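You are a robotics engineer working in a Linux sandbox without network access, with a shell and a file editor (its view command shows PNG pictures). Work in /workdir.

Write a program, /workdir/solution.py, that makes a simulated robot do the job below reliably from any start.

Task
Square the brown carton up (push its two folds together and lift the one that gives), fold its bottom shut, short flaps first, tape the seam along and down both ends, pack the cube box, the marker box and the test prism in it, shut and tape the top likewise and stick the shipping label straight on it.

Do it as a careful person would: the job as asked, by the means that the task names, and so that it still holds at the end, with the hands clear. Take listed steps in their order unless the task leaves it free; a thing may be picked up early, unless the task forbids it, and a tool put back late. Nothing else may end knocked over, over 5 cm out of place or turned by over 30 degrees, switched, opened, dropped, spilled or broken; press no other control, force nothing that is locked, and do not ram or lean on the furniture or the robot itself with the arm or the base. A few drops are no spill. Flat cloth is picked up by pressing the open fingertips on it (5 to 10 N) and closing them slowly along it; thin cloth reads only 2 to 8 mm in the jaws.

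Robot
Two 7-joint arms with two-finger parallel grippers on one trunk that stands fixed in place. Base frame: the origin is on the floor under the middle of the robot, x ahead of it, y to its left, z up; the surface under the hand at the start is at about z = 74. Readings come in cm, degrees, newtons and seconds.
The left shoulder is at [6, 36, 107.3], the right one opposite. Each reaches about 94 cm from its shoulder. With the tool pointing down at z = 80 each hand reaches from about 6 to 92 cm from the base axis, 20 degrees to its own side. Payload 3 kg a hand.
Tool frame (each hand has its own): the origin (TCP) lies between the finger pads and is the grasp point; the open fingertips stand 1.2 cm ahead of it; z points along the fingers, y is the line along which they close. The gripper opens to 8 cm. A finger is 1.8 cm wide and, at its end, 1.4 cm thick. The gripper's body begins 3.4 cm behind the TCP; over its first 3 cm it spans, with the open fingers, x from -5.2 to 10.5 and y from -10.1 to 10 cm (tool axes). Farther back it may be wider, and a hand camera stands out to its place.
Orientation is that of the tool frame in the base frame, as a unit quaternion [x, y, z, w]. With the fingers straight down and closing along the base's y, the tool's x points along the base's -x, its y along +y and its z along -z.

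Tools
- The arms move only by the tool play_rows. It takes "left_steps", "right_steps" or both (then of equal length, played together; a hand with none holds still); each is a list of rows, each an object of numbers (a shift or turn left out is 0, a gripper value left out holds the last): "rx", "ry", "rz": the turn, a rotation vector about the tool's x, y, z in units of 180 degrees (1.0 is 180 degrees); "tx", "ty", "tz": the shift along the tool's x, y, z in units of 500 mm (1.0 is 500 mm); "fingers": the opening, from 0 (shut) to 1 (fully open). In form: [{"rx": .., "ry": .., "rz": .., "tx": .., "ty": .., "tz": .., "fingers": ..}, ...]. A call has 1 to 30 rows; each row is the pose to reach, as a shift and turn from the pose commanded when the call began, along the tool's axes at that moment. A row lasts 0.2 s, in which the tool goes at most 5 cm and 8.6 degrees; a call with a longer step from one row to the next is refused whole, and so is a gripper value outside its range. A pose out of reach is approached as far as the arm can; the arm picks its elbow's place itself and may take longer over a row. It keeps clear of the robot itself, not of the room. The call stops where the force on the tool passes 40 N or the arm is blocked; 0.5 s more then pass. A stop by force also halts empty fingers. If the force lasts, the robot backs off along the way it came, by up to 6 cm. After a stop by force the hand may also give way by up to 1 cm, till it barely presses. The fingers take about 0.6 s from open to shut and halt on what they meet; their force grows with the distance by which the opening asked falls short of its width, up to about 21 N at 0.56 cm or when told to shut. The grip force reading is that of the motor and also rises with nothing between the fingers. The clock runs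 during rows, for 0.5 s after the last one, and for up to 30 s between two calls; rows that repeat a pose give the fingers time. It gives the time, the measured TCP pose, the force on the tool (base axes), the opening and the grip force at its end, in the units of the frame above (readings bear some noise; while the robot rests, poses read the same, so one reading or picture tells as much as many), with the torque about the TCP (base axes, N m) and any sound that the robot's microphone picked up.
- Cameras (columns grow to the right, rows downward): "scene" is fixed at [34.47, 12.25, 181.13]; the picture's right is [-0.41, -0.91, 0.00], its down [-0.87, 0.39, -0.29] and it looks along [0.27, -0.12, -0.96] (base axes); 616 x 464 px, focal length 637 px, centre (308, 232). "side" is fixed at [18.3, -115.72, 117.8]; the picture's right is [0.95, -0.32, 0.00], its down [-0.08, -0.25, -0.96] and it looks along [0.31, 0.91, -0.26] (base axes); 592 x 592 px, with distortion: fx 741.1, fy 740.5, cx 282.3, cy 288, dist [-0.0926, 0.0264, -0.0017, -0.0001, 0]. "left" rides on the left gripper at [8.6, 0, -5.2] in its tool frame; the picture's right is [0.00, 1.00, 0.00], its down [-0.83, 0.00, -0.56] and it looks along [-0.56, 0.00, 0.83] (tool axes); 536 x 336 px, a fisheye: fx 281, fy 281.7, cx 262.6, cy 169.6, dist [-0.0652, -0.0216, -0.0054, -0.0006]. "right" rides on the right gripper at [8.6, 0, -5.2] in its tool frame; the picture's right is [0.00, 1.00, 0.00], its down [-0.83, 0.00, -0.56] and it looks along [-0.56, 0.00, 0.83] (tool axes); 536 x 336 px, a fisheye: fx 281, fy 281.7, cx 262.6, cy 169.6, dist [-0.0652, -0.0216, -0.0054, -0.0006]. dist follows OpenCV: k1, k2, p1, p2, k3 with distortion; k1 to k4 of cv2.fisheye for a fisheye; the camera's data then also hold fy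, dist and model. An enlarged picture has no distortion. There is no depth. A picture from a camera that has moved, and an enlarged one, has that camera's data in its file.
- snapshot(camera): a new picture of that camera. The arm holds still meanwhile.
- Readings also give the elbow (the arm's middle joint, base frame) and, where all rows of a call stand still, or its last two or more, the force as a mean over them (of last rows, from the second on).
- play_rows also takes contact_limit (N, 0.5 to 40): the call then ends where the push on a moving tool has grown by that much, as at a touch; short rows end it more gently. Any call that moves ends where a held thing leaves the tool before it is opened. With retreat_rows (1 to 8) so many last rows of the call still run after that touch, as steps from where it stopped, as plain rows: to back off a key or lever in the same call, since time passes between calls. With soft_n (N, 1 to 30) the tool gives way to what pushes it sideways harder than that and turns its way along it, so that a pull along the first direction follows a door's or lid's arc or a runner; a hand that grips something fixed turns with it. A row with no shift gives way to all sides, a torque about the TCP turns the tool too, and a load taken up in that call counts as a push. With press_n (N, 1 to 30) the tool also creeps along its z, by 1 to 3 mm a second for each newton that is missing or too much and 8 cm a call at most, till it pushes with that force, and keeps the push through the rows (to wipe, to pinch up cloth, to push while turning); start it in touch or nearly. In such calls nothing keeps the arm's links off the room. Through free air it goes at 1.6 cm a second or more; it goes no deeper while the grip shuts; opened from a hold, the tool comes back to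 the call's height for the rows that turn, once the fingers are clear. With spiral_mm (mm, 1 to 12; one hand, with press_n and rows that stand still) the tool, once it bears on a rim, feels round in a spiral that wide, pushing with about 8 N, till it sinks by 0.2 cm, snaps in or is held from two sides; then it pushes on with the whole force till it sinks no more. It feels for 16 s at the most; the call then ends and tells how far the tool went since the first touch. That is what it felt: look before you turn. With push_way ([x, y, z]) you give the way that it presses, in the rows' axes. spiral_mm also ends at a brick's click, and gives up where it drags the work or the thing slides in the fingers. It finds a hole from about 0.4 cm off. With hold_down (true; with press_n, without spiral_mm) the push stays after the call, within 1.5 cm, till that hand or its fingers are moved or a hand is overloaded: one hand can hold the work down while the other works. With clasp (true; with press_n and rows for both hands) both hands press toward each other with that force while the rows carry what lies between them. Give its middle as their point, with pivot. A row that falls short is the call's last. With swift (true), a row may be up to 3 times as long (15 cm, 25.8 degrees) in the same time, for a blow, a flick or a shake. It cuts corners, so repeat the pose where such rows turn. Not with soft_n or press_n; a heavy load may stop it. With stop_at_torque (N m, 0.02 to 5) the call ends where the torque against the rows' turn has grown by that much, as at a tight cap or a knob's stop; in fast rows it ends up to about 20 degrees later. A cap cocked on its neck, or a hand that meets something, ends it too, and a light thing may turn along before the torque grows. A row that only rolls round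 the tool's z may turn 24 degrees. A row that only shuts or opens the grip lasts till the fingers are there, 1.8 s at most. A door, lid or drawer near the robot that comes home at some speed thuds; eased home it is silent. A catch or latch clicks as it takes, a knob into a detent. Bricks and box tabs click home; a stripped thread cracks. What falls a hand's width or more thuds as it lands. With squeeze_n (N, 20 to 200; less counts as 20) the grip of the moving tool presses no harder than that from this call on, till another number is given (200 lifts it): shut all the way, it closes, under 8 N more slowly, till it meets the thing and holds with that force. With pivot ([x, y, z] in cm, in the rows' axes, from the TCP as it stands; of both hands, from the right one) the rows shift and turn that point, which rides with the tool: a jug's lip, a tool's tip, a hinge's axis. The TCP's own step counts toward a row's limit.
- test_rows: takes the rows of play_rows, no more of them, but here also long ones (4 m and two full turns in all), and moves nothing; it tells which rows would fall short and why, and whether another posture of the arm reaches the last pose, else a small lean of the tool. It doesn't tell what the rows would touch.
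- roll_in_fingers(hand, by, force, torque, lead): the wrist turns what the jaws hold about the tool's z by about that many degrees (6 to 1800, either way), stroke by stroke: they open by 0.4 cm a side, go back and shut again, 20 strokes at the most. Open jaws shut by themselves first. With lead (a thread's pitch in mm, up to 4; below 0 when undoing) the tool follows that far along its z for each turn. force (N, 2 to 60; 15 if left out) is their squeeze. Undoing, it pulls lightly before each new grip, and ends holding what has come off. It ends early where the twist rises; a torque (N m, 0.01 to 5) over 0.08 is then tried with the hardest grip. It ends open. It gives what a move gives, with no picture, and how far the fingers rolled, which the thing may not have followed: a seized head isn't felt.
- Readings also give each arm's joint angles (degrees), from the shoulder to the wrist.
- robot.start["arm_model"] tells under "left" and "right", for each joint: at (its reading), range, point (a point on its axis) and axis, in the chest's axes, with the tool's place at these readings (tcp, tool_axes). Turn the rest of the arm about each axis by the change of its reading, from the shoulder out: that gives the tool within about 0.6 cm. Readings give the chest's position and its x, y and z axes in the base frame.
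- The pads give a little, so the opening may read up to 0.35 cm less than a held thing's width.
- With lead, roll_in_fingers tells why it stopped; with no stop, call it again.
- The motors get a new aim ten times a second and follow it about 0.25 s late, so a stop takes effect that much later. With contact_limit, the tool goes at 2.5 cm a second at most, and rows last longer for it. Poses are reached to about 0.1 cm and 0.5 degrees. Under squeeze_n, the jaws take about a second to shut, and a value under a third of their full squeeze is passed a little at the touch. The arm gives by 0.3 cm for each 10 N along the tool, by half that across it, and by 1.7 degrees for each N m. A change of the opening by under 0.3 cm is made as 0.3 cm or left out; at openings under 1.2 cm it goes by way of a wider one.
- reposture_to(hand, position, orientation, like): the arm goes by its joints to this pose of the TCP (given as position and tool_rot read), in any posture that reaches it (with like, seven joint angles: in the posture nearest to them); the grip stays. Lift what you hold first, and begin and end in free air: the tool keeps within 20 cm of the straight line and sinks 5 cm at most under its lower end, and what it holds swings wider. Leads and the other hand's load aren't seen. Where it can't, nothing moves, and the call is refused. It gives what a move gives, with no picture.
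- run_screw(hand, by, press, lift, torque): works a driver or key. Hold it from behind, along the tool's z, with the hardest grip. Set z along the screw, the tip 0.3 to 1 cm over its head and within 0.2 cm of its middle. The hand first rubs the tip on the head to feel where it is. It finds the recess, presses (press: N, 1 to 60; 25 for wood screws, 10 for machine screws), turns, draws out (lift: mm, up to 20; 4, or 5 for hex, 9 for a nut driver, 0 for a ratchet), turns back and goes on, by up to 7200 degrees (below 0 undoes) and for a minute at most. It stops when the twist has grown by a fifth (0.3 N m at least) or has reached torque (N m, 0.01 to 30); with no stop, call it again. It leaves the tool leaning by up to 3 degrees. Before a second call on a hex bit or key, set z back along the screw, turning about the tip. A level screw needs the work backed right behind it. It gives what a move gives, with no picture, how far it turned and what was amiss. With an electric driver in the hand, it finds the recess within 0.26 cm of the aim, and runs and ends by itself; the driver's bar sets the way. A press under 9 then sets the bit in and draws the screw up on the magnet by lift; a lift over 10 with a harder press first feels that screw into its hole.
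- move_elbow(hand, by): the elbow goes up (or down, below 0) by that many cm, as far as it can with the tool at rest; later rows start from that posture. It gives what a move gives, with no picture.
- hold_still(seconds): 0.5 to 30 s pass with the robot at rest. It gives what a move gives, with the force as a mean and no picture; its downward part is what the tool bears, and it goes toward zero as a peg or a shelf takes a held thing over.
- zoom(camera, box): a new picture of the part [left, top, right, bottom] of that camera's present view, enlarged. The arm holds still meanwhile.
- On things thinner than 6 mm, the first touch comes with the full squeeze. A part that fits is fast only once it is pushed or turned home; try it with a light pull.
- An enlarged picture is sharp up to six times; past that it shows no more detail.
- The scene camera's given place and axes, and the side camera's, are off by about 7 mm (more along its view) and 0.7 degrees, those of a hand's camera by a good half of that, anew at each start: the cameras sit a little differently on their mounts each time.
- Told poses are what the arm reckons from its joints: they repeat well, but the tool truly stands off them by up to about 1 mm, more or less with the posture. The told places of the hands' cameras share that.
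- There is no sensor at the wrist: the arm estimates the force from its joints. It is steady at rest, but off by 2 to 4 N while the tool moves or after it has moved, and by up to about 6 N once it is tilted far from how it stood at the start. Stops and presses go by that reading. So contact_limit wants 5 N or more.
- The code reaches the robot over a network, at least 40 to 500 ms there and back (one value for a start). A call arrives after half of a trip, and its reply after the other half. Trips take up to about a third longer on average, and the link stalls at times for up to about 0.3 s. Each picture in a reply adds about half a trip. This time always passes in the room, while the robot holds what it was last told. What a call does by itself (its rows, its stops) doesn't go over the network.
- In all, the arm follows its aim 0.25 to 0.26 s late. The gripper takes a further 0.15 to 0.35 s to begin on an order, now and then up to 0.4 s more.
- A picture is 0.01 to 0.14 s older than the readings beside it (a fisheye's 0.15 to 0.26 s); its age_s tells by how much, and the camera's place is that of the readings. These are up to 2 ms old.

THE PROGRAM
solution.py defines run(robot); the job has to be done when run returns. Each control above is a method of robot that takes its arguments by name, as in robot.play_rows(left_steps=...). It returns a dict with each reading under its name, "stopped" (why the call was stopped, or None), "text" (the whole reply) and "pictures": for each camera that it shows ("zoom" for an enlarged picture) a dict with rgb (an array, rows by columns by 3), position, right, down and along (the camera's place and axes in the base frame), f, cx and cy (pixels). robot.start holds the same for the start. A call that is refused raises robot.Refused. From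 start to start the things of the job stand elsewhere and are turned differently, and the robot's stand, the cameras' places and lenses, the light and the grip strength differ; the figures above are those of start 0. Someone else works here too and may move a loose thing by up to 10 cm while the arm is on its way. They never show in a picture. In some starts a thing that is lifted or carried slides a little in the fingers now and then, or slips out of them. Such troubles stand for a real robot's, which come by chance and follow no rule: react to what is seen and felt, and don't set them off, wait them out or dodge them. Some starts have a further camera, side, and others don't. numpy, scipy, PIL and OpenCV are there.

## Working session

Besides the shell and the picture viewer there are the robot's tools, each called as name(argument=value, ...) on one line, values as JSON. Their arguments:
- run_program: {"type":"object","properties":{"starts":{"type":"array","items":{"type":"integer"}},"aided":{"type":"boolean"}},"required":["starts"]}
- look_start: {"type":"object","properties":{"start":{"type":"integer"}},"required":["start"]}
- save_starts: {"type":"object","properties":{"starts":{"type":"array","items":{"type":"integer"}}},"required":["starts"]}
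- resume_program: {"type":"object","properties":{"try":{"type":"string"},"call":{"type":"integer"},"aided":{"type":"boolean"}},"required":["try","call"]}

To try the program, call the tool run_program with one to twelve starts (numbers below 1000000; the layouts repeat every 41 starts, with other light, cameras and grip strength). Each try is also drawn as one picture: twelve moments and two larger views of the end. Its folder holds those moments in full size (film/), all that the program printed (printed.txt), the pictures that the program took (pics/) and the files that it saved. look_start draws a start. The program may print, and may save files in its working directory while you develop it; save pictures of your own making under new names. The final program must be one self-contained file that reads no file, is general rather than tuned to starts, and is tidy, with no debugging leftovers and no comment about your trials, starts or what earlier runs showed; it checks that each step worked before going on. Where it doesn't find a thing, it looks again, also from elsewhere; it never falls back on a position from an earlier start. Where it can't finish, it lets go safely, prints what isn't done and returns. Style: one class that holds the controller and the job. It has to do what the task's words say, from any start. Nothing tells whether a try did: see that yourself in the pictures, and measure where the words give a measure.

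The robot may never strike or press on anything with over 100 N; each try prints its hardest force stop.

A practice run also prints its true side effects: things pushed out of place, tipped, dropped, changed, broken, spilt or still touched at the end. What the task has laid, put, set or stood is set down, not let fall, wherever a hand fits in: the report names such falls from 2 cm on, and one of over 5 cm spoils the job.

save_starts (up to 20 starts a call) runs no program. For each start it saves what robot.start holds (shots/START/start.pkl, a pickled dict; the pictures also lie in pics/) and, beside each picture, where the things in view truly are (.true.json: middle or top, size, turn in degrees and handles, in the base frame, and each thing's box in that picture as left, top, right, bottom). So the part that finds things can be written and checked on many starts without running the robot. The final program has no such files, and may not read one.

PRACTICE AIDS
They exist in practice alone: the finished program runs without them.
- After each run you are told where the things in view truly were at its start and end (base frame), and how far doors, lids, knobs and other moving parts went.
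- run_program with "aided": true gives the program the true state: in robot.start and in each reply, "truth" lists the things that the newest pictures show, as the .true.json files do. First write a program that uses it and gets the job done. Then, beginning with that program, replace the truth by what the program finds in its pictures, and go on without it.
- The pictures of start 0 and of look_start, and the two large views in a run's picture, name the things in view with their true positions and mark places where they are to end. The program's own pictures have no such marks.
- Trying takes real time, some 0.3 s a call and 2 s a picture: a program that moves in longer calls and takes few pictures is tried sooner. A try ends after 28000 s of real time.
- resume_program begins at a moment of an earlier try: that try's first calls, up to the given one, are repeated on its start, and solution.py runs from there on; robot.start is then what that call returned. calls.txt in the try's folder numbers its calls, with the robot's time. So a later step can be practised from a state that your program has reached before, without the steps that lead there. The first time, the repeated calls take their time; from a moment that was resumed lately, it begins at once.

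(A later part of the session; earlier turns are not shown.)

```bash
cd /workdir; cat aid.py; cat pr1.py; cat dry.py; cat ed.py; cat lint.py
```

```text
# ================================================================ development wrapper
import pickle, base64, traceback, time as _time
np.set_printoptions(precision=1, suppress=True, linewidth=200)


class Aid(CartonJob):
    def setup(self):
        self.T, self.ncall, self.saved, self.stage = {}, getattr(self, "ncall", 0), [], ""
        self.sounds, self.barred, self.taken_at = [], [], getattr(self, 'taken_at', {})
        for arm in self.arm.values():
            if len(arm.link) == 36:
                arm.link, arm.radius = np.insert(arm.link, 14, 4), np.insert(arm.radius, 14, 5.4)
                arm.ball = np.insert(arm.ball, 14, arm.point[4] - 4.3 * arm.axis[5], axis=0)
                arm.ball[10], arm.radius[10] = arm.point[4] - 8.5 * arm.axis[5], 5.3

    def call(self, control, **a):
        try:
            r = CartonJob.call(self, control, **a)
        except self.robot.Refused as e:
            self.say("REFUSED %s %s %s: %s" % (control, a.get("hand"), np.round(a.get("like", 0)), str(e)[:200]), LOUDPLAN or control == "play_rows"); raise
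        except Stopped as e:
            self.ncall += 1; self.say("!! %d %s: %s" % (self.ncall, e, self.now["stopped"])); raise
        self.ncall += 1
        for t in r.get("truth") or []:
            name = t["name"].replace("brown carton ", ""); old = self.T.get(name)
            if old and "centre" in t and (name in ITEMS and self.stage != "pack" and "2" not in self.stage and self.stage not in ("label", "tidy") or name == "label feeder") \
                    and np.linalg.norm(np.subtract(t["centre"], old["centre"])) > 1:
                self.say("JUMP %s %s -> %s calls %d..%d" % (name, old["centre"], t["centre"], old["n"], self.ncall))
            self.T[name] = dict(t, n=self.ncall)
        skip = ("hardest press", "stops so far", "stopped in", "time", "left_", "right_", "chest", "left joints", "right joints")
        extra = [l for l in r["text"].split("\n") if not l.startswith(skip)]
        if control in ("play_rows", "reposture_to", "hold_still", "move_elbow"):
            line = "%d %s t%.0f " % (self.ncall, control[:4], r["time"]) + " ".join(
                "%s%s F%s g%.2f q%s" % (h[0], self.pose(h)[0], self.force(h), self.opening(h), self.joints(h).round().astype(int)) for h in HANDS)
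            LOG.write(line + (" !%s %s" % (r["stopped"], extra) if r["stopped"] or extra else "") + "\n"); LOG.flush()
            usual = r["stopped"] and ("as much as was asked" in r["stopped"] or "held thing left" in r["stopped"])
            if r["stopped"] and not usual or [e for e in extra if "heard" not in e] or "thud" in r["text"]:
                self.say("! %d %s %s" % (self.ncall, (r["stopped"] or "")[:90], " ".join(extra)[:120]))
        return r

    def say(self, text, loud=True):
        LOG.write("## " + text + "\n"); LOG.flush()
        if loud: print(text)

    def develop(self, hand, picture):
        view = CartonJob.develop(self, hand, picture)
        self.saved.append((self.ncall, self.stage, hand, picture, {k: v for k, v in self.now.items() if k not in ("pictures", "truth")},
                           {k: t for k, t in self.T.items() if t["n"] == self.ncall}))
        return view

    def plan(self, keep=None, **paths):
        cost, traces = CartonJob.plan(self, keep, **paths)
        self.costs = getattr(self, "costs", []) + [cost]
        self.say("plan %s %.1f %s" % (list(paths), cost, [t[0].round().astype(int) for t in traces.values()]), False)
        return cost, traces

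    def prepare(self, *choices):
        self.costs = []
        try:
            best = CartonJob.prepare(self, *choices)
            import sys; who = sys._getframe(1).f_code.co_name
            if HOVER and who in ("open_walls", "drag_flat", "clasp", "pinch_and_stand", "at_long_flaps", "fold_short_flap", "swivel", "lay_tape", "stow_item", "stick_label"):
                for hand in choices[best]:
                    self.picture(hand); self.saved[-1] += (who, self.carton)
                t = self.T.get("inside"); self.say("hover %s est %s y%.0f | %s" % (who, self.carton.at[:2], self.carton.yaw, self.true_carton()), False)
                self.in_hand(who)
            return best
        finally:
            if min(self.costs) > 12: self.say("costs %s" % np.minimum(self.costs, 999).round().astype(int), LOUDPLAN)

    def in_hand(self, tag):
        for hand in HANDS:
            t = self.T.get({"tape gun": "red tape gun", "label": "shipping label"}.get(self.held[hand], self.held[hand]))
            if t and t["n"] > self.ncall - 3:
                p, R = self.pose(hand)
                if self.held[hand] == "tape gun":
                    G = lambda x: GUN_GRIP[0] + GUN_GRIP[1] @ R.T @ (np.ravel(x)[:3] - p)
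                    self.say("gun %s handle %s centre %s" % (tag, G(t.get("handles", t["centre"])), G(t["centre"])), LOUD)
                else:
                    self.say("held %s %s y%s t%s" % (self.held[hand], R.T @ (t["centre"] - p), t["yaw"], t["tilt"]), LOUD)

    def attempt(self, action, *a, **k):
        def told():
            try: action(*a, **k)
            except Stopped as e:
                self.say("STOPPED %d in %s: %s" % (self.ncall, action.__name__, str(e)[:150])); raise
        return CartonJob.attempt(self, told)

    def lay_tape(self):
        self.sounds = []; n = self.ncall
        CartonJob.lay_tape(self)
        if HOVER: self.call("snapshot", camera="right"); self.in_hand("after")

    def bare_stretches(self):
        b = CartonJob.bare_stretches(self); self.say("bare %d" % b, LOUD or b); return b

    def lies_in_carton(self, name):
        b = CartonJob.lies_in_carton(self, name); self.say("in carton %s %s" % (b, self.true_items()), LOUD or not b); return b

    def label_skew(self):
        s = CartonJob.label_skew(self); t = self.T["shipping label"]
        self.say("skew %.1f true %s %.0f" % (s, (vec(*t["centre"]) - self.carton.at) @ self.carton.axes, wrap(t["yaw"] + 90 - self.T["brown carton"]["yaw"]))); return s

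    def true_carton(self):
        T = {k: t for k, t in self.T.items() if t["n"] > self.ncall - 3}
        o = ""
        if "brown carton" in T: t = T["brown carton"]; o += "C%s y%.0f t%d " % (t["centre"], t["yaw"], t["tilt"])
        if "inside" in T: o += "I%s " % T["inside"]["top"]
        o += "w%s " % [T[k + " wall"]["now"] for k in ("left", "right") if k + " wall" in T][:1]
        for e in ("bottom", "top"):
            o += e[0] + ",".join("%.0f" % T[k]["now"] if k in T else "-" for k in (s + " " + e + " flap" for s in ("front", "right", "back", "left"))) + " "
        return o

    def look_at_carton(self, *a, **k):
        try:
            c = CartonJob.look_at_carton(self, *a, **k)
        except RuntimeError:
            self.say("LOST " + self.true_carton()); raise
        self.say("saw %s y%.1f o%.1f f%s s%.2f | %s" % (c.at[:2], c.yaw, c.opening, c.flaps.round(), c.score, self.true_carton()), False)
        return c

    def find_item(self, views, name):
        f, t = CartonJob.find_item(self, views, name), self.T.get(name)
        if self.stage != "survey":
            self.say("item %s %s true %s" % (name, f and "%s y%.0f s%.2f" % (f.at[:2], f.yaw, f.score), t and (t["centre"], t["yaw"])), LOUD)
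        return f

    def true_items(self):
        c = self.carton
        return " ".join("%s%s y%.0f t%s" % (n[:4], (vec(*t["centre"]) - c.at) @ c.axes, wrap(t["yaw"] - c.yaw, 180), t.get("tilt"))
                        for n, t in self.T.items() if n in ITEMS and t["n"] > self.ncall - 3)

    def survey(self):
        CartonJob.survey(self)
        o = "tab %.0f %.0f %.0f leaf %s cam %s %s" % (self.near_edge, self.left_end, self.right_end, self.leaflet and self.leaflet.at[:2],
                                                      self.camera["left"].error, self.camera["right"].error)
        for f, n, dy, per in [(self.carton, "brown carton", 0, 360), (self.gun, "red tape gun", 0, 360), (self.label, "shipping label", -90, 360)] + [
                (self.items.get(n), n, 90 * (n == "test prism"), 180) for n in ITEMS]:
            t = self.T.get(n)
            o += " %s:" % n[-6:] + ("NONE" if f is None else "-" if t is None else "%s%.0f" % (
                f.at[:2] - np.ravel(t.get("handles", t["centre"]))[:2], wrap(f.yaw - t["yaw"] - dy, per)))
        self.say(o, LOUD)

    def stages(self):
        return list(zip("survey room square stand splay short long tape turn pack short2 long2 tape2 label tidy".split(), self.steps().values()))

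    def state(self):
        return {k: v for k, v in vars(self).items() if k not in ("robot", "now", "saved", "T")}

    def run(self):
        steps = self.stages(); names = [n for n, _ in steps]; done = []
        try:
            for name, step in steps[names.index(FIRST) if FIRST else 0:names.index(LAST) + 1 if LAST else None]:
                self.stage = name; t0 = _time.process_time()
                step()
                pickle.dump(self.state(), open("state_%s.pkl" % name, "wb"))
                self.say("== %s call %d t %.0f cpu %.0f" % (name, self.ncall, self.now["time"], _time.process_time() - t0), False); done.append("%s %d" % (name, self.ncall))
        except Exception as e:
            self.say("FAILED in %s call %d: %s" % (self.stage, self.ncall, traceback.format_exc()[-420:] if not isinstance(e, RuntimeError) else e))
            LOG.write(traceback.format_exc()); LOG.flush()
            pickle.dump(self.state(), open("state_failed.pkl", "wb"))
            if isinstance(e, RuntimeError): self.give_up()
        print("done:", ", ".join(done))
        pickle.dump(self.saved, open("views.pkl", "wb"))


def run(robot):
    global LOG
    LOG = open("log.txt", "w")
    if STATE:
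        job = Aid.__new__(Aid); vars(job).update(pickle.loads(base64.b64decode(STATE))); job.robot, job.now = robot, robot.start
    else:
        job = Aid(robot)
    job.setup()
    job.run()

def run(robot):
    global LOG
    LOG = open("log.txt", "w")
    job = Aid.__new__(Aid); vars(job).update(pickle.loads(base64.b64decode(STATE) if 0 else __import__("zlib").decompress(base64.b64decode(STATE)))); job.robot, job.now = robot, robot.start
    job.setup(); job.stage = "tape2"; job.aim = {h: job.pose(h) for h in HANDS}
    print(robot.start["text"][-500:])
    job.carry("right", "tape gun", gun_balls(GUN_GRIP))
    def look(tag):
        job.picture("right"); job.call("snapshot", camera="scene"); job.in_hand(tag)
        t = job.T.get("red tape gun"); print(tag, job.pose("right")[0], job.force("right"), job.opening("right"), job.true_carton()[:60], t and (t["yaw"], t["tilt"]))
    look("start")
    job.things = {}; job.left_end = 57
    c = place(*job.T["inside"]["top"][:2], job.T["brown carton"]["yaw"]); job.note_carton(c, job.carton.shape)
    move = job.move
    def moved(**k):
        move(**k); look("m%d" % job.ncall)
    job.move = moved
    try: job.lay_tape()
    except Stopped as e: print("STOP", e)
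    pickle.dump(job.saved, open("views.pkl", "wb"))
"""kinematic dry run over layouts: python dry.py 0 1 2"""
from vt import *
import sys, json, traceback
from lay import truth
def table(n):
    import json
    f=f'shots/{n}/pics/000_scene'; d=json.load(open(f+'.json')); im=cv2.imread(f+'.png')[:,:,::-1].astype(float)+4
    v=CartonJob.view_of({**d,'rgb':im}); return v
TAB=json.load(open('tab.json'))
class Refused(Exception): pass
class Dry(CartonJob):
    def __init__(s,n):
        r=R0(n); r.Refused=Refused; CartonJob.__init__(s,r); s.now=dict(s.now); s.T=truth(n); s.n=n; s.notes=[]; s.op={'left':8,'right':8}; s.stage=''; s.legs=0
    def note(s,t):
        t=f'{s.stage}:{t}'
        if t not in s.notes: s.notes.append(t)
    def opening(s,h): return s.op[h]
    def force(s,h): s.fl=not getattr(s,'fl',0); return Z*0
    def wait(s,t): pass
    def picture(s,*a): return None
    def call(s,c,**a):
        if c=='move_elbow':
            if getattr(s,'loud',0): print('elbow',a,s.lastplan[0],s.lastplan[1][a['hand']][0].round())
            setq(s,a['hand'],s.lastplan[1][a['hand']][0]); return
        assert c=='reposture_to',c; setq(s,a['hand'],a['like']); s.legs+=1; return {'stopped':None}
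    def try_move(s,step=3.5,swing=7.5,rest=2,options=None,**paths):
        who=sys._getframe(1); who=who.f_back if who.f_code.co_name=='move' else who; name=who.f_code.co_name
        count=max(map(len,paths.values())); paths={h:[s.aim[h],*p]+[p[-1]]*(count-len(p)) for h,p in paths.items()}
        for h,p in in_steps(paths,3,7).items():
            tr,short=follow(s.arm[h],s.joints(h)[None],p)
            if short[0]>.6: s.note(f'{name} {h} short {short[0]:.0f}')
            balls=arm_balls(s.arm[h],tr[:,0]); 
            for k,bx in s.things.items():
                if k in('carton','label') or k=='tape gun' and name in('grasp_gun','slide_gun','withdraw','grip','lay_gun_down','take_gun','release_gun') or k=='feeder' and name in('take_label','grip') and s.stage=='label' or k==getattr(s,'item',0): continue
                g=np.min([distance_to(balls,b)-s.arm[h].radius for b in bx],0)
                if g.min()<-.2: s.note(f'{name} {h} ball{g.min(0).argmin()} {k} {g.min():.0f}')
            setq(s,h,tr[-1,0]); s.aim[h]=p[-1][:2]
            if getattr(s,'loud',0)==h: print(name,p[-1][0].round(),tr[-1,0].round().astype(int),short.round(1))
            if len(p[-1])>2: s.op[h]=p[-1][2]
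        s.sounds.append('rip')
        if name=='grip' and s.op['right']==0: s.op['right']=2.15
        if name=='grip' and s.op['left']==0 and s.stage=='pack': s.op['left']=ITEMS[s.item][1]
    def prepare(s,*ch):
        s.costs=[]; who=sys._getframe(1).f_code.co_name
        try: return CartonJob.prepare(s,*ch)
        finally:
            if min(s.costs)>22: s.note(f'{who} cost {min(s.costs):.0f}')
    def plan(s,keep=None,**p):
        s.lastplan=r=CartonJob.plan(s,keep,**p); s.costs=getattr(s,'costs',[])+[r[0]]; return r
    def clasp(s,goals,*a):
        f=s.force; k=[0]
        def force(h): k[0]+=1; return s.carton.u*(-20 if k[0]==3 else 0)
        s.force=force; CartonJob.clasp(s,goals,*a); del s.force
    def survey(s):
        T=s.T; s.near_edge,s.left_end,s.right_end,lx,ly,lyaw=TAB[str(s.n)]
        s.station=place(max(55,s.near_edge+15),-10,STATION_YAW); s.note_leaflet(place(lx,ly,lyaw))
        g=T.get('red tape gun') or dict(handles=[[s.near_edge+15,-45,0]],yaw=0); s.note_gun(place(*g['handles'][0][:2],g['yaw']))
        c=T['brown carton']; s.note_carton(place(*c['centre'][:2],c['yaw'],opening=2),lying_shape(2))
        l=T['shipping label']; s.note_label(place(*l['centre'][:2],l['yaw']-90))
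        for k in ITEMS:
            if k in T: s.note_item(k,place(*T[k]['centre'][:2],T[k]['yaw']+90*(k=='test prism')))
            else: s.note('no '+k)
        s.gun_home=s.gun; s.home=dict(s.items); s.lookout_views(None)
    def lookout_views(s,*a,**k): s.go_to_lookouts(); return []
    def look_at_carton(s,shape,extras,spread):
        s.lookout_views(); c=s.carton; e=extras[0]; c=place(*c.at[:2],c.yaw,opening=e[0],flaps=np.array(e[1:],float)); s.note_carton(c,shape(e)); return c
    def find_gun(s,v): s.gun.score=1; return s.gun
    def find_label(s,v): return s.label
    def find_item(s,v,name): return s.items.get(name) or s.home[name]
    def drag_item(s,name,way):
        a=s.items[name].at; CartonJob.drag_item(s,name,way); s.note(f'DRAG {name[:4]} {(s.items[name].at-a)[:2].round()} {way[-1].yaw-way[0].yaw:.0f}')
    def pack_item(s,name):
        s.item=name
        if name in s.home: CartonJob.pack_item(s,name)
        s.item=0
    def bare_stretches(s):
        top=s.hinge()+CARD*Z
        for hand,end in zip(HANDS,(-1,1)):
            out=end*s.carton.u; s.prepare(*({hand:[(top+13*side+17*Z,frame(leaning(side,5),x=side))]} for side in (turn(Z,by)@out for by in (0,-15,15))))
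        return 0
    def lies_in_carton(s,name):
        c=s.carton; s.prepare({"left":[(c.at-2*c.v+33*Z,frame(leaning(c.v,25),x=-c.v))]}); return True
    def label_skew(s): s.lookout_views(); return 0
def dry(n,until=None):
    j=Dry(n); t0=time.time()
    for name,step in zip("survey room square stand splay short long tape turn pack short2 long2 tape2 label tidy".split(),j.steps().values()):
        j.stage=name
        if name==until: return j
        try: step()
        except Exception as e:
            j.note('FAIL '+(str(e) if isinstance(e,RuntimeError) else repr(e)[:100])+' in '+'>'.join(f.name for f in traceback.extract_tb(e.__traceback__)[1:5]))
            j.held=dict.fromkeys(HANDS)
            for h in HANDS: j.carry(h); setq(j,h,j.lookout_posture(h,j.station.at))
            if name in('room','square','stand','turn'): break
    print(n,'xe',j.near_edge,'st',j.station.at[:2],'legs',j.legs,'cpu %.0f'%(time.time()-t0),' | '.join(j.notes),flush=True)
    return j
if __name__=='__main__':
    for n in sys.argv[1:]: dry(int(n))
def sub(p,*pairs):
    s=open(p).read()
    for a,b in pairs:
        assert s.count(a)==1,(p,a,s.count(a))
        s=s.replace(a,b)
    open(p,'w').write(s)
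def between(p,a,b,new):
    s=open(p).read(); i=s.index(a); k=s.index(b,i+1) if b else len(s)
    open(p,'w').write(s[:i]+new+s[k:])
"""static check: arity of calls, unknown names and attributes, unused definitions"""
import ast,glob,inspect,builtins,re
src=''.join(open(f).read() for f in sorted(glob.glob('/workdir/src/*.py'))); G={}; exec(compile(src,'job','exec'),G); C=G['CartonJob']; tree=ast.parse(src)
stored={n.attr for n in ast.walk(tree) if isinstance(n,ast.Attribute) and isinstance(n.ctx,ast.Store)}
def isself(n): return isinstance(n,ast.Attribute) and isinstance(n.value,ast.Name) and n.value.id=='self'
def check(f,method,args,kw,line):
    if any(isinstance(a,ast.Starred) for a in args) or any(k.arg is None for k in kw): return
    try: inspect.signature(f).bind(*[0]*(len(args)+method),**{k.arg:0 for k in kw})
    except TypeError as e: print('ARITY',line,f.__name__,e)
def meth(name): return getattr(C,name),not isinstance(inspect.getattr_static(C,name),staticmethod)
for top in [n for n in tree.body if isinstance(n,ast.FunctionDef)]+[m for n in tree.body if isinstance(n,ast.ClassDef) for m in n.body if isinstance(m,ast.FunctionDef)]:
    local={n.id for n in ast.walk(top) if isinstance(n,ast.Name) and isinstance(n.ctx,ast.Store)}|{n.arg for n in ast.walk(top) if isinstance(n,ast.arg)}|{n.name for n in ast.walk(top) if isinstance(n,(ast.FunctionDef,ast.ExceptHandler)) and n is not top}
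    loaded={n.id for n in ast.walk(top) if isinstance(n,ast.Name) and isinstance(n.ctx,ast.Load)}
    for name in local-loaded-{'_','self',None}: print('UNUSED LOCAL',top.name,name)
    for name in loaded-local-set(G)-set(dir(builtins)): print('UNKNOWN',top.name,name)
    for n in ast.walk(top):
        if isself(n) and not hasattr(C,n.attr) and n.attr not in stored: print('NO ATTR',n.lineno,n.attr)
        if isinstance(n,ast.Call):
            if isself(n.func) and hasattr(C,n.func.attr):
                check(*meth(n.func.attr),n.args,n.keywords,n.lineno)
                if n.func.attr in('attempt','seen') and isself(n.args[0]): check(*meth(n.args[0].attr),n.args[1:],n.keywords,n.lineno)
            elif isinstance(n.func,ast.Name) and n.func.id not in local and inspect.isfunction(G.get(n.func.id)): check(G[n.func.id],0,n.args,n.keywords,n.lineno)
for name in [k for k in list(G)+list(vars(C)) if not k.startswith('__')]:
    if len(re.findall(r'\b'+name+r'\b',src))<2: print('UNUSED',name)
print('lint done',len(src.splitlines()),'lines, longest',max(map(len,src.splitlines())))
```

```bash
cd /workdir; ls runs/085_start122 runs/085_start122/pics; cat runs/085_start122/printed.txt | tail -40; cat mont.py; cat vt.py
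```

```text
runs/085_start122:
calls.txt
film
film.png
log.txt
pics
printed.txt
solution.py
views.pkl

runs/085_start122/pics:
540_right.json
540_right.png
541_scene.json
541_scene.png
544_right.json
544_right.png
545_scene.json
545_scene.png
547_right.json
547_right.png
548_scene.json
548_scene.png
550_right.json
550_right.png
551_scene.json
551_scene.png
555_right.json
555_right.png
556_scene.json
556_scene.png
558_right.json
558_right.png
559_scene.json
559_scene.png
561_right.json
561_right.png
562_scene.json
562_scene.png
565_right.json
565_right.png
566_scene.json
566_scene.png
8, 22.28, 132.0]
right_position: [57.61, -40.78, 94.85]
right_tool_rot: [-0.114, 0.831, 0.074, 0.539]
right_force: [-1.5, -2.0, -3.1]
right_torque: [0.23, 0.12, 0.13]
right_grip_width: 2.19
right_gripper_force: 21.7
right_joint angles: [-105.2, 79.2, 77.7, 140.9, -155.6, 19.7, 69.7]
right_elbow: [5.49, -68.39, 111.49]
right joints allow a turn about the tool's z of: [70.0, -290.0]
chest position: [-0.02, -0.01, 107.32]
chest axes: [[1.0, -0.0001, 0.0002], [0.0001, 1.0, 0.0], [-0.0002, 0.0, 1.0]]
gun start handle [-0.7 -0.1  0.2] centre [ 8.6  1.7 -0.2]
start [ 57.6 -40.8  94.8] [-1.5 -2.  -3.1] 2.19 C[58.9, -13.8, 79.2] y-74 t90 I[51.1, -16.0, 74.8] w[88.1] b (16.0, 92)
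gun m390 handle [ 3.8 -0.1  0.3] centre [13.1  2.2  0.1]
m390 [ 59.1 -45.   89.9] [  3.3 -14.1  27.4] 2.32 C[58.8, -13.5, 79.2] y-74 t90 I[51.0, -15.8, 74.8] w[88.1] b (103.0, 91)
gun m393 handle [ 3.3 -0.3  0.1] centre [12.2  2.9  0.4]
m393 [ 58.5 -42.8  96.7] [ 0.  -5.9 -4.5] 2.53 C[58.6, -13.4, 79.2] y-76 t90 I[50.7, -15.4, 74.8] w[88.1] b (109.0, 90)
gun m396 handle [ 3.4 -0.1  0.1] centre [12.6  2.2  0.3]
m396 [ 54.9 -30.4 105. ] [-0.7 -7.3 -2. ] 2.3 C[58.6, -13.6, 79.2] y-76 t90 I[50.7, -15.6, 74.8] w[88.1] b (-108.0, 89)
gun m401 handle [ 3.4 -0.1  0.1] centre [12.5  2.3  0.3]
m401 [ 54.9 -30.4 103. ] [-0.9 -5.2 -0.9] 2.32 C[58.6, -13.6, 79.2] y-76 t90 I[50.7, -15.6, 74.8] w[88.1] b (-107.0, 89)
gun m404 handle [ 3.6 -0.3  0.1] centre [12.4  3.1  0.5]
m404 [ 54.2 -27.7 102.8] [ 0.3 -8.4 -4. ] 2.58 C[58.6, -13.6, 79.2] y-76 t90 I[50.7, -15.6, 74.8] w[88.1] b (-88.0, 87)
gun m407 handle [ 4.2 -0.6  0. ] centre [11.3  5.8  0.6]
m407 [ 52.1 -20.2 102.6] [  4.  -13.2  -2.2] 3.71 C[58.6, -13.5, 79.2] y-76 t90 I[50.7, -15.5, 74.8] w[88.1] b (-82.0, 82)
gun m411 handle [4.7 0.  0.1] centre [14.   1.7  0.5]
m411 [ 51.8 -19.9 102.5] [-2.4 -4.9 -2.7] 2.21 C[65.7, -7.2, 79.2] y-111 t90 I[58.1, -4.2, 74.8] w[88.1] b9 (148.0, 87)
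! 414 stopped in row 4 (left hand): the force on the tool passed its limit at 42 N (the readings 
STOP a move was stopped (stopped in row 4 (left hand): the force on the tool passed its limit at 42 N (the readings are from after the stop); the commanded pose is now the measured one)
import sys, cv2, numpy as np
import os
if __name__=="__main__" and os.path.exists(sys.argv[1]): os.remove(sys.argv[1])
def mont(files, cols, out, w=None, labels=None):
    ims=[cv2.imread(f) if isinstance(f,str) else f for f in files]
    h0,w0=ims[0].shape[:2]
    w=w or w0; h=int(h0*w/w0)
    o=[]
    for i,im in enumerate(ims):
        s=min(w/im.shape[1],h/im.shape[0])
        r=cv2.resize(im,(int(im.shape[1]*s),int(im.shape[0]*s)),interpolation=cv2.INTER_AREA if s<1 else cv2.INTER_CUBIC)
        c=np.zeros((h,w,3),np.uint8); c[:r.shape[0],:r.shape[1]]=r
        l=labels[i] if labels else (files[i][-28:] if isinstance(files[i],str) else str(i))
        cv2.putText(c,l,(3,14),0,0.45,(0,0,0),3);cv2.putText(c,l,(3,14),0,0.45,(0,255,255),1)
        o.append(c)
    while len(o)%cols: o.append(np.zeros_like(o[0]))
    cv2.imwrite(out,np.vstack([np.hstack(o[i:i+cols]) for i in range(0,len(o),cols)]))
if __name__=='__main__':
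    mont(sys.argv[4:],int(sys.argv[2]),sys.argv[1],int(sys.argv[3]))
"""offline harness for survey pictures"""
import pickle,glob,time,numpy as np,cv2
from mont import mont
np.set_printoptions(precision=2,suppress=True,linewidth=170)
src=''.join(open(f).read() for f in sorted(glob.glob('/workdir/src/*.py')))
exec(compile(src,'job','exec'),globals())
class R0:
    def __init__(s,n): s.start=pickle.load(open(f'/workdir/shots/{n%41}/start.pkl','rb'))
def survey(n):
    d=pickle.load(open(f'/workdir/runs/038_start{n}/survey.pkl','rb')); j=CartonJob(R0(n)); V=[]
    for h,p,T,r in d: j.now=r; V.append(j.develop(h,p))
    return j,V,d[-1][2]
def show(view,solids=None,mask=None):
    im=view.rgb[:,:,::-1].copy(); im[view.hidden>.5]//=2
    if mask is not None: cv2.drawContours(im,cv2.findContours(np.uint8(mask),cv2.RETR_LIST,cv2.CHAIN_APPROX_NONE)[0],-1,(255,0,255),1)
    if solids is not None:
        for p in outline(view,solids)[1]: cv2.circle(im,np.int32(p+.5).tolist(),0,(0,255,0),-1)
    return im
def load(run,stage,left=None,right=None):
    S=pickle.load(open(glob.glob(f'/workdir/runs/{run}*')[0]+f'/state_{stage}.pkl','rb')); j=CartonJob.__new__(CartonJob); vars(j).update(S)
    j.now={}; j.barred=[]; j.taken_at={}; J=CartonJob(R0(0)); j.columns=J.columns; j.arm=J.arm
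    for h,q in (('left',left),('right',right)):
        setq(j,h,j.arm[h].zero if q is None else q)
    return j
def setq(j,h,q):
    q=np.array(q,float); p,R=tool_pose(j.arm[h],q); j.now[h+'_joint angles']=q; j.now[h+'_position']=p; j.now[h+'_tool_rot']=Rotation.from_matrix(R).as_quat(); j.now[h+'_grip_width']=4; j.aim[h]=(p,R)
def why(j,tr):
    o=''
    for h,t in tr.items():
        arm=j.arm[h]; m=np.minimum(t-arm.limits[:,0],arm.limits[:,1]-t); g=j.room_gap(h,t,LINK_BALLS)
        o+=f"{h[0]}{t[0].round().astype(int).tolist()} margin {m.min():.0f}(j{m.min(0).argmin()+1}) gap {g.min():.1f}@{g.argmin()} sp {np.abs(np.diff(t,axis=0)).max():.0f} | "
    if len(tr)==2:
        G=ball_gap(arm_balls(j.arm['left'],tr['left']),j.arm['left'].radius,arm_balls(j.arm['right'],tr['right']),j.arm['right'].radius); G[:,LINK_BALLS:,LINK_BALLS:]=G[:,LINK_BALLS-3:,-8:]=G[:,-8:,LINK_BALLS-3:]=99
        i=np.unravel_index(G.argmin(),G.shape); o+=f'mutual {G.min():.1f} at {[int(a) for a in i]} of {len(G)}'
    return o
```

```bash
cd /workdir; python mont.py v/a.png 4 400 runs/085_start122/pics/{540,544,547,550}_right.png runs/085_start122/pics/{541,545,548,551}_scene.png; cat runs/085_start122/log.txt | head -30
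```

```text
## gun start handle [-0.7 -0.1  0.2] centre [ 8.6  1.7 -0.2]
## plan ['left', 'right'] 5.3 [array([ 37,  26,   8, 118,  -2,  31, -29]), array([-106,   82,   77,  141, -153,   21,   65])]
389 move t1243 l[48.6 -7.3 85.7] F[-1.2  0.4 14.8] g4.93 q[ 37  26   8 118  -2  31 -29] r[ 57.6 -40.7  94.8] F[-1.8 -4.  -2.9] g2.19 q[-106   81   78  141 -154   21   66]
390 play t1247 l[48.6 -7.  85.7] F[-2.2  7.2 15.4] g4.96 q[ 37  26   8 118  -2  32 -29] r[ 59.1 -45.   89.9] F[  3.3 -14.1  27.4] g2.32 q[ -97   84   61  124 -126  -13   72] !None ['heard: rip']
## gun m390 handle [ 3.8 -0.1  0.3] centre [13.1  2.2  0.1]
393 play t1252 l[48.7 -7.  85.7] F[-1.5  7.6 14.3] g5.04 q[ 37  26   8 118  -2  32 -29] r[ 58.5 -42.8  96.7] F[ 0.  -5.9 -4.5] g2.53 q[-101   78   69  132 -120   -8   72] !None ['heard: rip']
## gun m393 handle [ 3.3 -0.3  0.1] centre [12.2  2.9  0.4]
396 play t1260 l[48.7 -7.1 85.8] F[-0.7  5.2 12.9] g5.04 q[ 37  26   8 118  -2  31 -29] r[ 54.9 -30.4 105. ] F[-0.7 -7.3 -2. ] g2.30 q[-104   72   96  152 -141   32   77]
## gun m396 handle [ 3.4 -0.1  0.1] centre [12.6  2.2  0.3]
## plan ['left', 'right'] 7.8 [array([ 37,  26,   8, 118,  -2,  31, -29]), array([-104,   67,   97,  151, -142,   27,   84])]
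399 move t1262 l[48.7 -7.1 85.8] F[-0.9  5.2 12.9] g5.04 q[ 37  26   8 118  -2  31 -29] r[ 54.9 -30.4 105. ] F[-1.4 -5.9 -2.8] g2.32 q[-104   66   97  151 -143   28   84]
400 play t1266 l[48.7 -7.1 85.8] F[-0.7  4.9 12.8] g5.04 q[ 37  26   8 118  -2  31 -29] r[ 54.9 -30.4 103. ] F[-0.8 -5.2 -1. ] g2.32 q[-103   68   94  151 -147   29   85]
401 play t1267 l[48.7 -7.1 85.7] F[-1.3  3.9 21.8] g5.04 q[ 37  26   8 119  -2  31 -28] r[ 54.9 -30.4 103. ] F[-0.9 -5.2 -0.9] g2.32 q[-103   68   94  151 -147   29   85]
## gun m401 handle [ 3.4 -0.1  0.1] centre [12.5  2.3  0.3]
404 play t1271 l[48.7 -7.1 85.7] F[-1.4  4.  21.9] g5.04 q[ 37  26   8 119  -2  31 -28] r[ 54.2 -27.7 102.8] F[ 0.3 -8.4 -4. ] g2.58 q[-100   68   95  153 -148   34   88] !None ['heard: snap, rip']
## gun m404 handle [ 3.6 -0.3  0.1] centre [12.4  3.1  0.5]
407 play t1276 l[48.7 -7.1 85.7] F[-0.5  4.5 23.1] g5.02 q[ 37  26   8 119  -2  31 -28] r[ 52.1 -20.2 102.6] F[  4.  -13.2  -2.2] g3.71 q[ -90   67   98  157 -148   47   93] !None ['heard: rip']
## gun m407 handle [ 4.2 -0.6  0. ] centre [11.3  5.8  0.6]
410 play t1281 l[57.5 -1.  90.3] F[-2.1  2.5  1.9] g0.00 q[  7  25  28 120  23  24 -98] r[ 51.9 -19.9 102.5] F[-1.5 -3.3 -2.2] g2.22 q[ -90   68   98  157 -147   46   94] !stopped in row 19 (left hand): the held thing left the tool; the commanded pose is now the measured one []
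411 play t1286 l[56.3 -6.  88.9] F[11.3  2.9 26.9] g0.00 q[ -14   50   51  103   20   47 -169] r[ 51.8 -19.9 102.5] F[-2.4 -4.9 -2.7] g2.21 q[ -90   68   98  157 -146   46   94]
## gun m411 handle [4.7 0.  0.1] centre [14.   1.7  0.5]
414 play t1289 l[56.4 -6.  88.7] F[0.7 2.6 6. ] g0.00 q[ -12   48   49  103   18   47 -166] r[ 51.9 -19.8 102.4] F[-1.8 -2.6 -3.7] g2.21 q[ -90   68   98  157 -146   46   94] !stopped in row 4 (left hand): the force on the tool passed its limit at 42 N (the readings are from after the stop); the commanded pose is now the measured one []
## ! 414 stopped in row 4 (left hand): the force on the tool passed its limit at 42 N (the readings 
```

View /workdir/v/a.png

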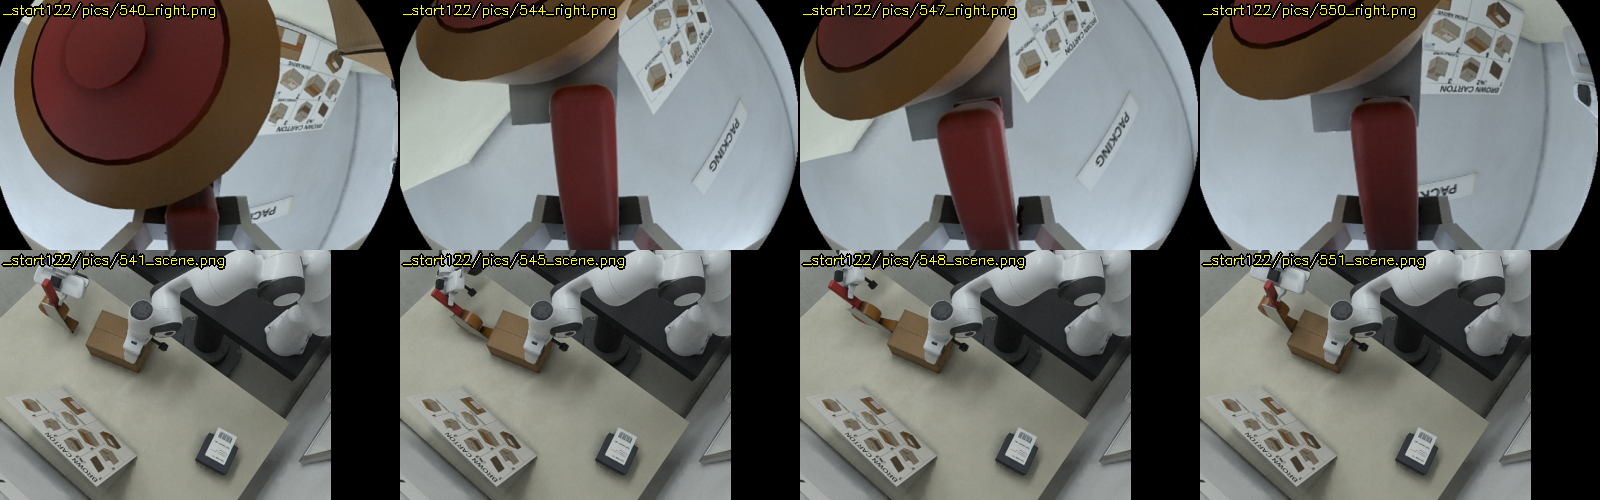

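```bash
cd /workdir; cat src/h_pack.py; cat fz.py
```

```text
    # ------------------------------------------------------------ packing

    @staticmethod
    def at_item(name, item, end):
        """The tool's pose when it holds the item, with the camera raised over that end (1 or -1) of it."""
        return item.at + Z * PACKING[name].grip, frame(leaning(-end * item.u, PACKING_LEAN), x=end * item.u)

    def ways_to_take(self, name, item, margin):
        """The left hand's ways down to the item that are in reach and leave that much room for hand and item."""
        length, width, boxes = *ITEMS[name][:2], self.boxes(name)
        half_rim = ((-length / 2, width / 2), (length / 2, width / 2), (-1, width / 2 + 2.5), (1, width / 2 + 2.5))
        rim = [(x, y * side, z) for x, y in half_rim for side in (-1, 1) for z in (1.5, FEEDER_HEIGHT)]
        if min(distance_to(item.at + rim @ item.axes.T, box).min() for box in boxes) < margin - 0.3:
            return []
        grasps = [self.at_item(name, item, end) for end in (1, -1)]
        ways = [{"left": [shifted(grasp, 13 * Z), grasp]} for grasp in grasps if hand_gap([grasp], boxes) > margin]
        return [way for way in ways if self.plan(**way)[0] < 25]

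    def way_to_free_place(self, name):
        """The shortest clear way over the table to a place where the item can be taken, or None."""
        item, half, boxes = self.items[name], vec(*ITEMS[name][:2]) / 2, self.boxes(name)
        room = min(self.footprint_gap(item, -half, half, boxes), 0.5) - 0.1
        shoulder = self.arm["left"].point[1]
        reach = max(np.linalg.norm(item.at - shoulder), 82)
        moves = [(far, by) for far in (3, 5, 7, 10, 14) for by in (0, 30, -30, 60, -60, 90, -90)]
        for far, by in sorted(moves, key=lambda move: move[0] + abs(move[1]) / 7):
            for shift in disc(0, 0, far, 0)[::2]:
                way = [place(*(item.at + share * shift)[:2], item.yaw + share * by) for share in np.linspace(0, 1, 6)]
                if (self.on_table(way[-1].at - 4 * X + 3 * Y) and np.linalg.norm(way[-1].at - shoulder) < reach
                        and self.ways_to_take(name, way[-1], 1.2)
                        and min(self.footprint_gap(spot, -half, half, boxes) for spot in way) > room):
                    return way
        return None

    def drag_item(self, name, way):
        """Press both fingertips on the item and slide it along the way."""
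        length, _, height = ITEMS[name][:3]

        def path(yaw):
            opening = np.interp(abs(sin(yaw)), (0.5, 1), (0, length - 4))
            steps = [(way[0], -4, 8), (way[0], 0, 1), *((spot, 0, -0.35) for spot in way), (way[-1], 0, 1),
                     (way[-1], -4, 8)]
            return [(spot.at + (back, 0, height + TIP + up), frame(-Z, x=turn(Z, yaw) @ spot.u), opening)
                    for spot, back, up in steps]

        paths = [path(yaw) for yaw in (90, -90, 0, 180, 30, -30, 150, -150)]
        paths.sort(key=lambda path: -min(hand_gap(path, self.boxes(name)), 0.2))
        poses = self.first_in_reach([{"left": path} for path in paths])["left"]
        self.prepare({"left": poses})
        self.move(step=2, left=poses[:2])
        self.move(step=0.3, left=poses[2:3])
        self.move(step=0.6, swing=5, left=poses[3:-1])
        self.note_item(name, way[-1])
        self.move(step=2, left=[(*poses[-1][:2], 8)])

    def in_carton(self, along, height, roll=0.0):
        """The tool's pose in the carton: the camera over the near long wall, the wrist clear of the short flap.

        A roll swings the fingers toward the near end.
        """
        carton = self.carton
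        away = turn(Z, -12) @ carton.v
        return (carton.at + carton.u * along - 0.7 * carton.v + Z * height,
                turn(away, roll) @ frame(leaning(away, PACKING_LEAN), x=-away))

    def look_for_item(self, name):
        """Search the left part of the table from several places."""
        for x, y in ((0, 14), (0, 30), (16, 22), (0, -5)):
            axes = frame(leaning(X, 15), x=-X)
            self.prepare({"left": [(vec(max(self.near_edge + 14, 50) + x, y, TABLE + 34), axes)]})
            self.wait(0.5)
            item = self.find_item([self.picture("left")], name)
            if item:
                return self.note_item(name, item)
        raise Unseen(f"the {name} is not to be seen")

    def hover_over_item(self, name):
        """Bring the left hand over the item, as it lies now; gives the pose that takes it."""
        for margin in (0.3, 0.3, 0.3, 0.3, 0, -1, -2, -3):
            if name not in self.items:
                self.look_for_item(name)
            before = self.items[name]
            ways = self.ways_to_take(name, before, margin)
            above = ways or [{"left": [shifted(self.at_item(name, before, end), 13 * Z)]} for end in (1, -1)]
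            item = None
            if ways or min(self.plan(**way)[0] for way in above) < 60:
                self.prepare(*above)
                self.wait(0.5)
                item = self.find_item([self.picture("left")], name)
            if item is None:
                del self.items[name]
                continue
            self.note_item(name, item)
            if np.linalg.norm(item.at - before.at) < 1 and abs(wrap(item.yaw - before.yaw, 180)) < 10:
                if ways:
                    return self.at_item(name, item, np.sign(item.u @ self.aim["left"][1][:, 0]))
                way = self.way_to_free_place(name)
                if way:
                    self.drag_item(name, way)
        raise Stopped(f"the {name} does not lie still")

    def take_item(self, name):
        length, width = ITEMS[name][:2]
        grasp = self.hover_over_item(name)
        self.move(step=2.5, left=[(*shifted(grasp, 5 * Z), min(width + 3, 8))])
        self.move(step=0.5, options={"contact_limit": 10}, left=[grasp])
        self.grip(left=0)
        if not -0.8 < self.opening("left") - width < 0.4:
            self.grip(left=8)
            raise Stopped(f"the {name} is not in the hand")
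        along = grasp[1].T @ self.items.pop(name).u
        self.carry("left", name, [(along * length * share, 3) for share in (-0.3, 0, 0.3)])
        self.withdraw(left=14 * Z)

    def stow_item(self, name):
        """Set the held item down in the carton; one that goes to the end is pushed on, to make room for the next."""
        spot, carton = PACKING[name], self.carton
        height = spot.floor + spot.grip * cos(spot.roll) + ITEMS[name][1] / 2 * sin(spot.roll) + 0.2
        path = [self.in_carton(0, 26), self.in_carton(0, 14), self.in_carton(0, height + 3),
                self.in_carton(spot.along, height + 1.5, spot.roll), self.in_carton(spot.along, height, spot.roll)]
        push = [self.in_carton(0, 6.5), self.in_carton(1.7, 6, -13), self.in_carton(1.7, 3.5, -13),
                self.in_carton(0.4, 3.4)]
        solids = standing_at(carton.shape[::3] + carton.shape[2::3], *carton.at[:2], carton.yaw)
        self.things["carton"] = [slab(solid) for solid in solids]
        self.prepare({"left": path + push * (spot.roll > 0)})
        self.move(step=0.5, swing=3, options={"contact_limit": 15}, left=path[1:-1])
        self.try_move(step=0.3, options={"contact_limit": 8}, left=path[-1:])
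        self.carry("left")
        self.grip(left=ITEMS[name][1] + 0.9)
        self.move(step=1, swing=4, left=path[:1:-1])
        if spot.roll:
            self.move(step=1, swing=4, left=[(*pose, 0) for pose in push[:2]])
            self.try_move(step=0.4, options={"contact_limit": 8}, left=push[2:3])
            self.move(step=0.4, swing=2, left=[(*push[3], 2)] + [(*push[3], opening) for opening in range(3, 9)])
            self.grip(left=6)
        self.move(step=2, left=path[1::-1])

    def lies_in_carton(self, name):
        """Look down into the carton for the item's colour."""
        carton = self.carton
        self.prepare({"left": [(carton.at - 2 * carton.v + 33 * Z, frame(leaning(carton.v, 25), x=-carton.v))]})
        self.grip(left=8)
        view = self.picture("left")
        floor = np.stack(np.meshgrid(np.arange(-10, 10, 0.5), np.arange(-7, 7, 0.5), [4]), -1)[:, :, 0]
        return sample(colour_mask(view, *ITEMS[name][3]),
                      project(view, carton.at + floor @ carton.axes.T)).sum() / 4 > 8

    def pack_item(self, name):
        for _ in range(5):
            if self.held["left"] or self.attempt(self.take_item, name):
                self.attempt(self.stow_item, name)
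                self.look_at_upright(self.lower, self.carton.flaps)
                if not self.held["left"] and self.lies_in_carton(name):
                    return
        raise RuntimeError(f"the {name} could not be packed")

    def pack(self):
        self.spread_long_flaps()
        for name in PACKING:
            self.pack_item(name)
"""dry runs on random layouts: python fz.py FIRST LAST"""
import dry as DRY,lay,sys
from dry import *
def layout(n):
    r=np.random.default_rng(n); U=r.uniform; e=round(U(31,52),1); o=r.choice([0,0,5,10]); j=CartonJob(R0(0))
    def gap(spot,lo,hi): return j.footprint_gap(spot,lo,hi,j.boxes())
    while 1:
        j.things={}; leaf=place(e+U(37,50),o+U(-31,-4),U(-10,10)); j.note_leaflet(leaf)
        g=place(e+U(8,20),o+U(-58,-41),U(-30,30)); j.note_gun(g)
        c=place(e+U(9,30),o+U(-16,-2),r.normal(-88,18) if U()<.7 else U(-145,0))
        if not 49<c.at[0]<74 or gap(c,(-11,-13.2),(27,13.2))<1 or min((c.at+c.axes@(u,v,0))[0] for u in(-11,27) for v in(-13,13))<e-4: continue
        j.carton=None; j.note_carton(c,lying_shape(2))
        l=place(e+U(21,46),o+U(9,32),U(-130,-50)-90)
        if not 56<l.at[0]<91 or gap(l,(-9,-6.2),(6,6.2))<2: continue
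        j.note_label(l); T={}
        for k in ITEMS:
            for _ in range(50):
                p=place(e+U(2,38),o+U(0,38),U(-180,180)); h=vec(*ITEMS[k][:2])/2
                if p.at[0]<85 and gap(p,-h,h)>1.5: j.note_item(k,p); T[k]=dict(centre=list(p.at),yaw=p.yaw-90*(k=='test prism')); break
        if len(T)==3: break
    T.update({'red tape gun':dict(handles=[list(g.at)],yaw=g.yaw),'brown carton':dict(centre=list(c.at),yaw=c.yaw),'shipping label':dict(centre=list(l.at),yaw=l.yaw+90)})
    TAB[str(n)]=[e,47+o,-77+o,*leaf.at[:2],leaf.yaw]
    return T
def describe(n):
    T=layout(n); return f"{TAB[str(n)][:2]} leaf{np.round(TAB[str(n)][3:]).astype(int)} "+' '.join(f"{k.split()[-1][:3] if k[0] in 'rbs' else k[:3]}{np.round([*(t.get('centre') or t['handles'][0])[:2],t['yaw']]).astype(int)}" for k,t in T.items())
DRY.truth=lambda n: layout(n) if n>=1000 else lay.truth(n)
if __name__=='__main__':
    for n in range(int(sys.argv[1]),int(sys.argv[2])): dry(n)
```

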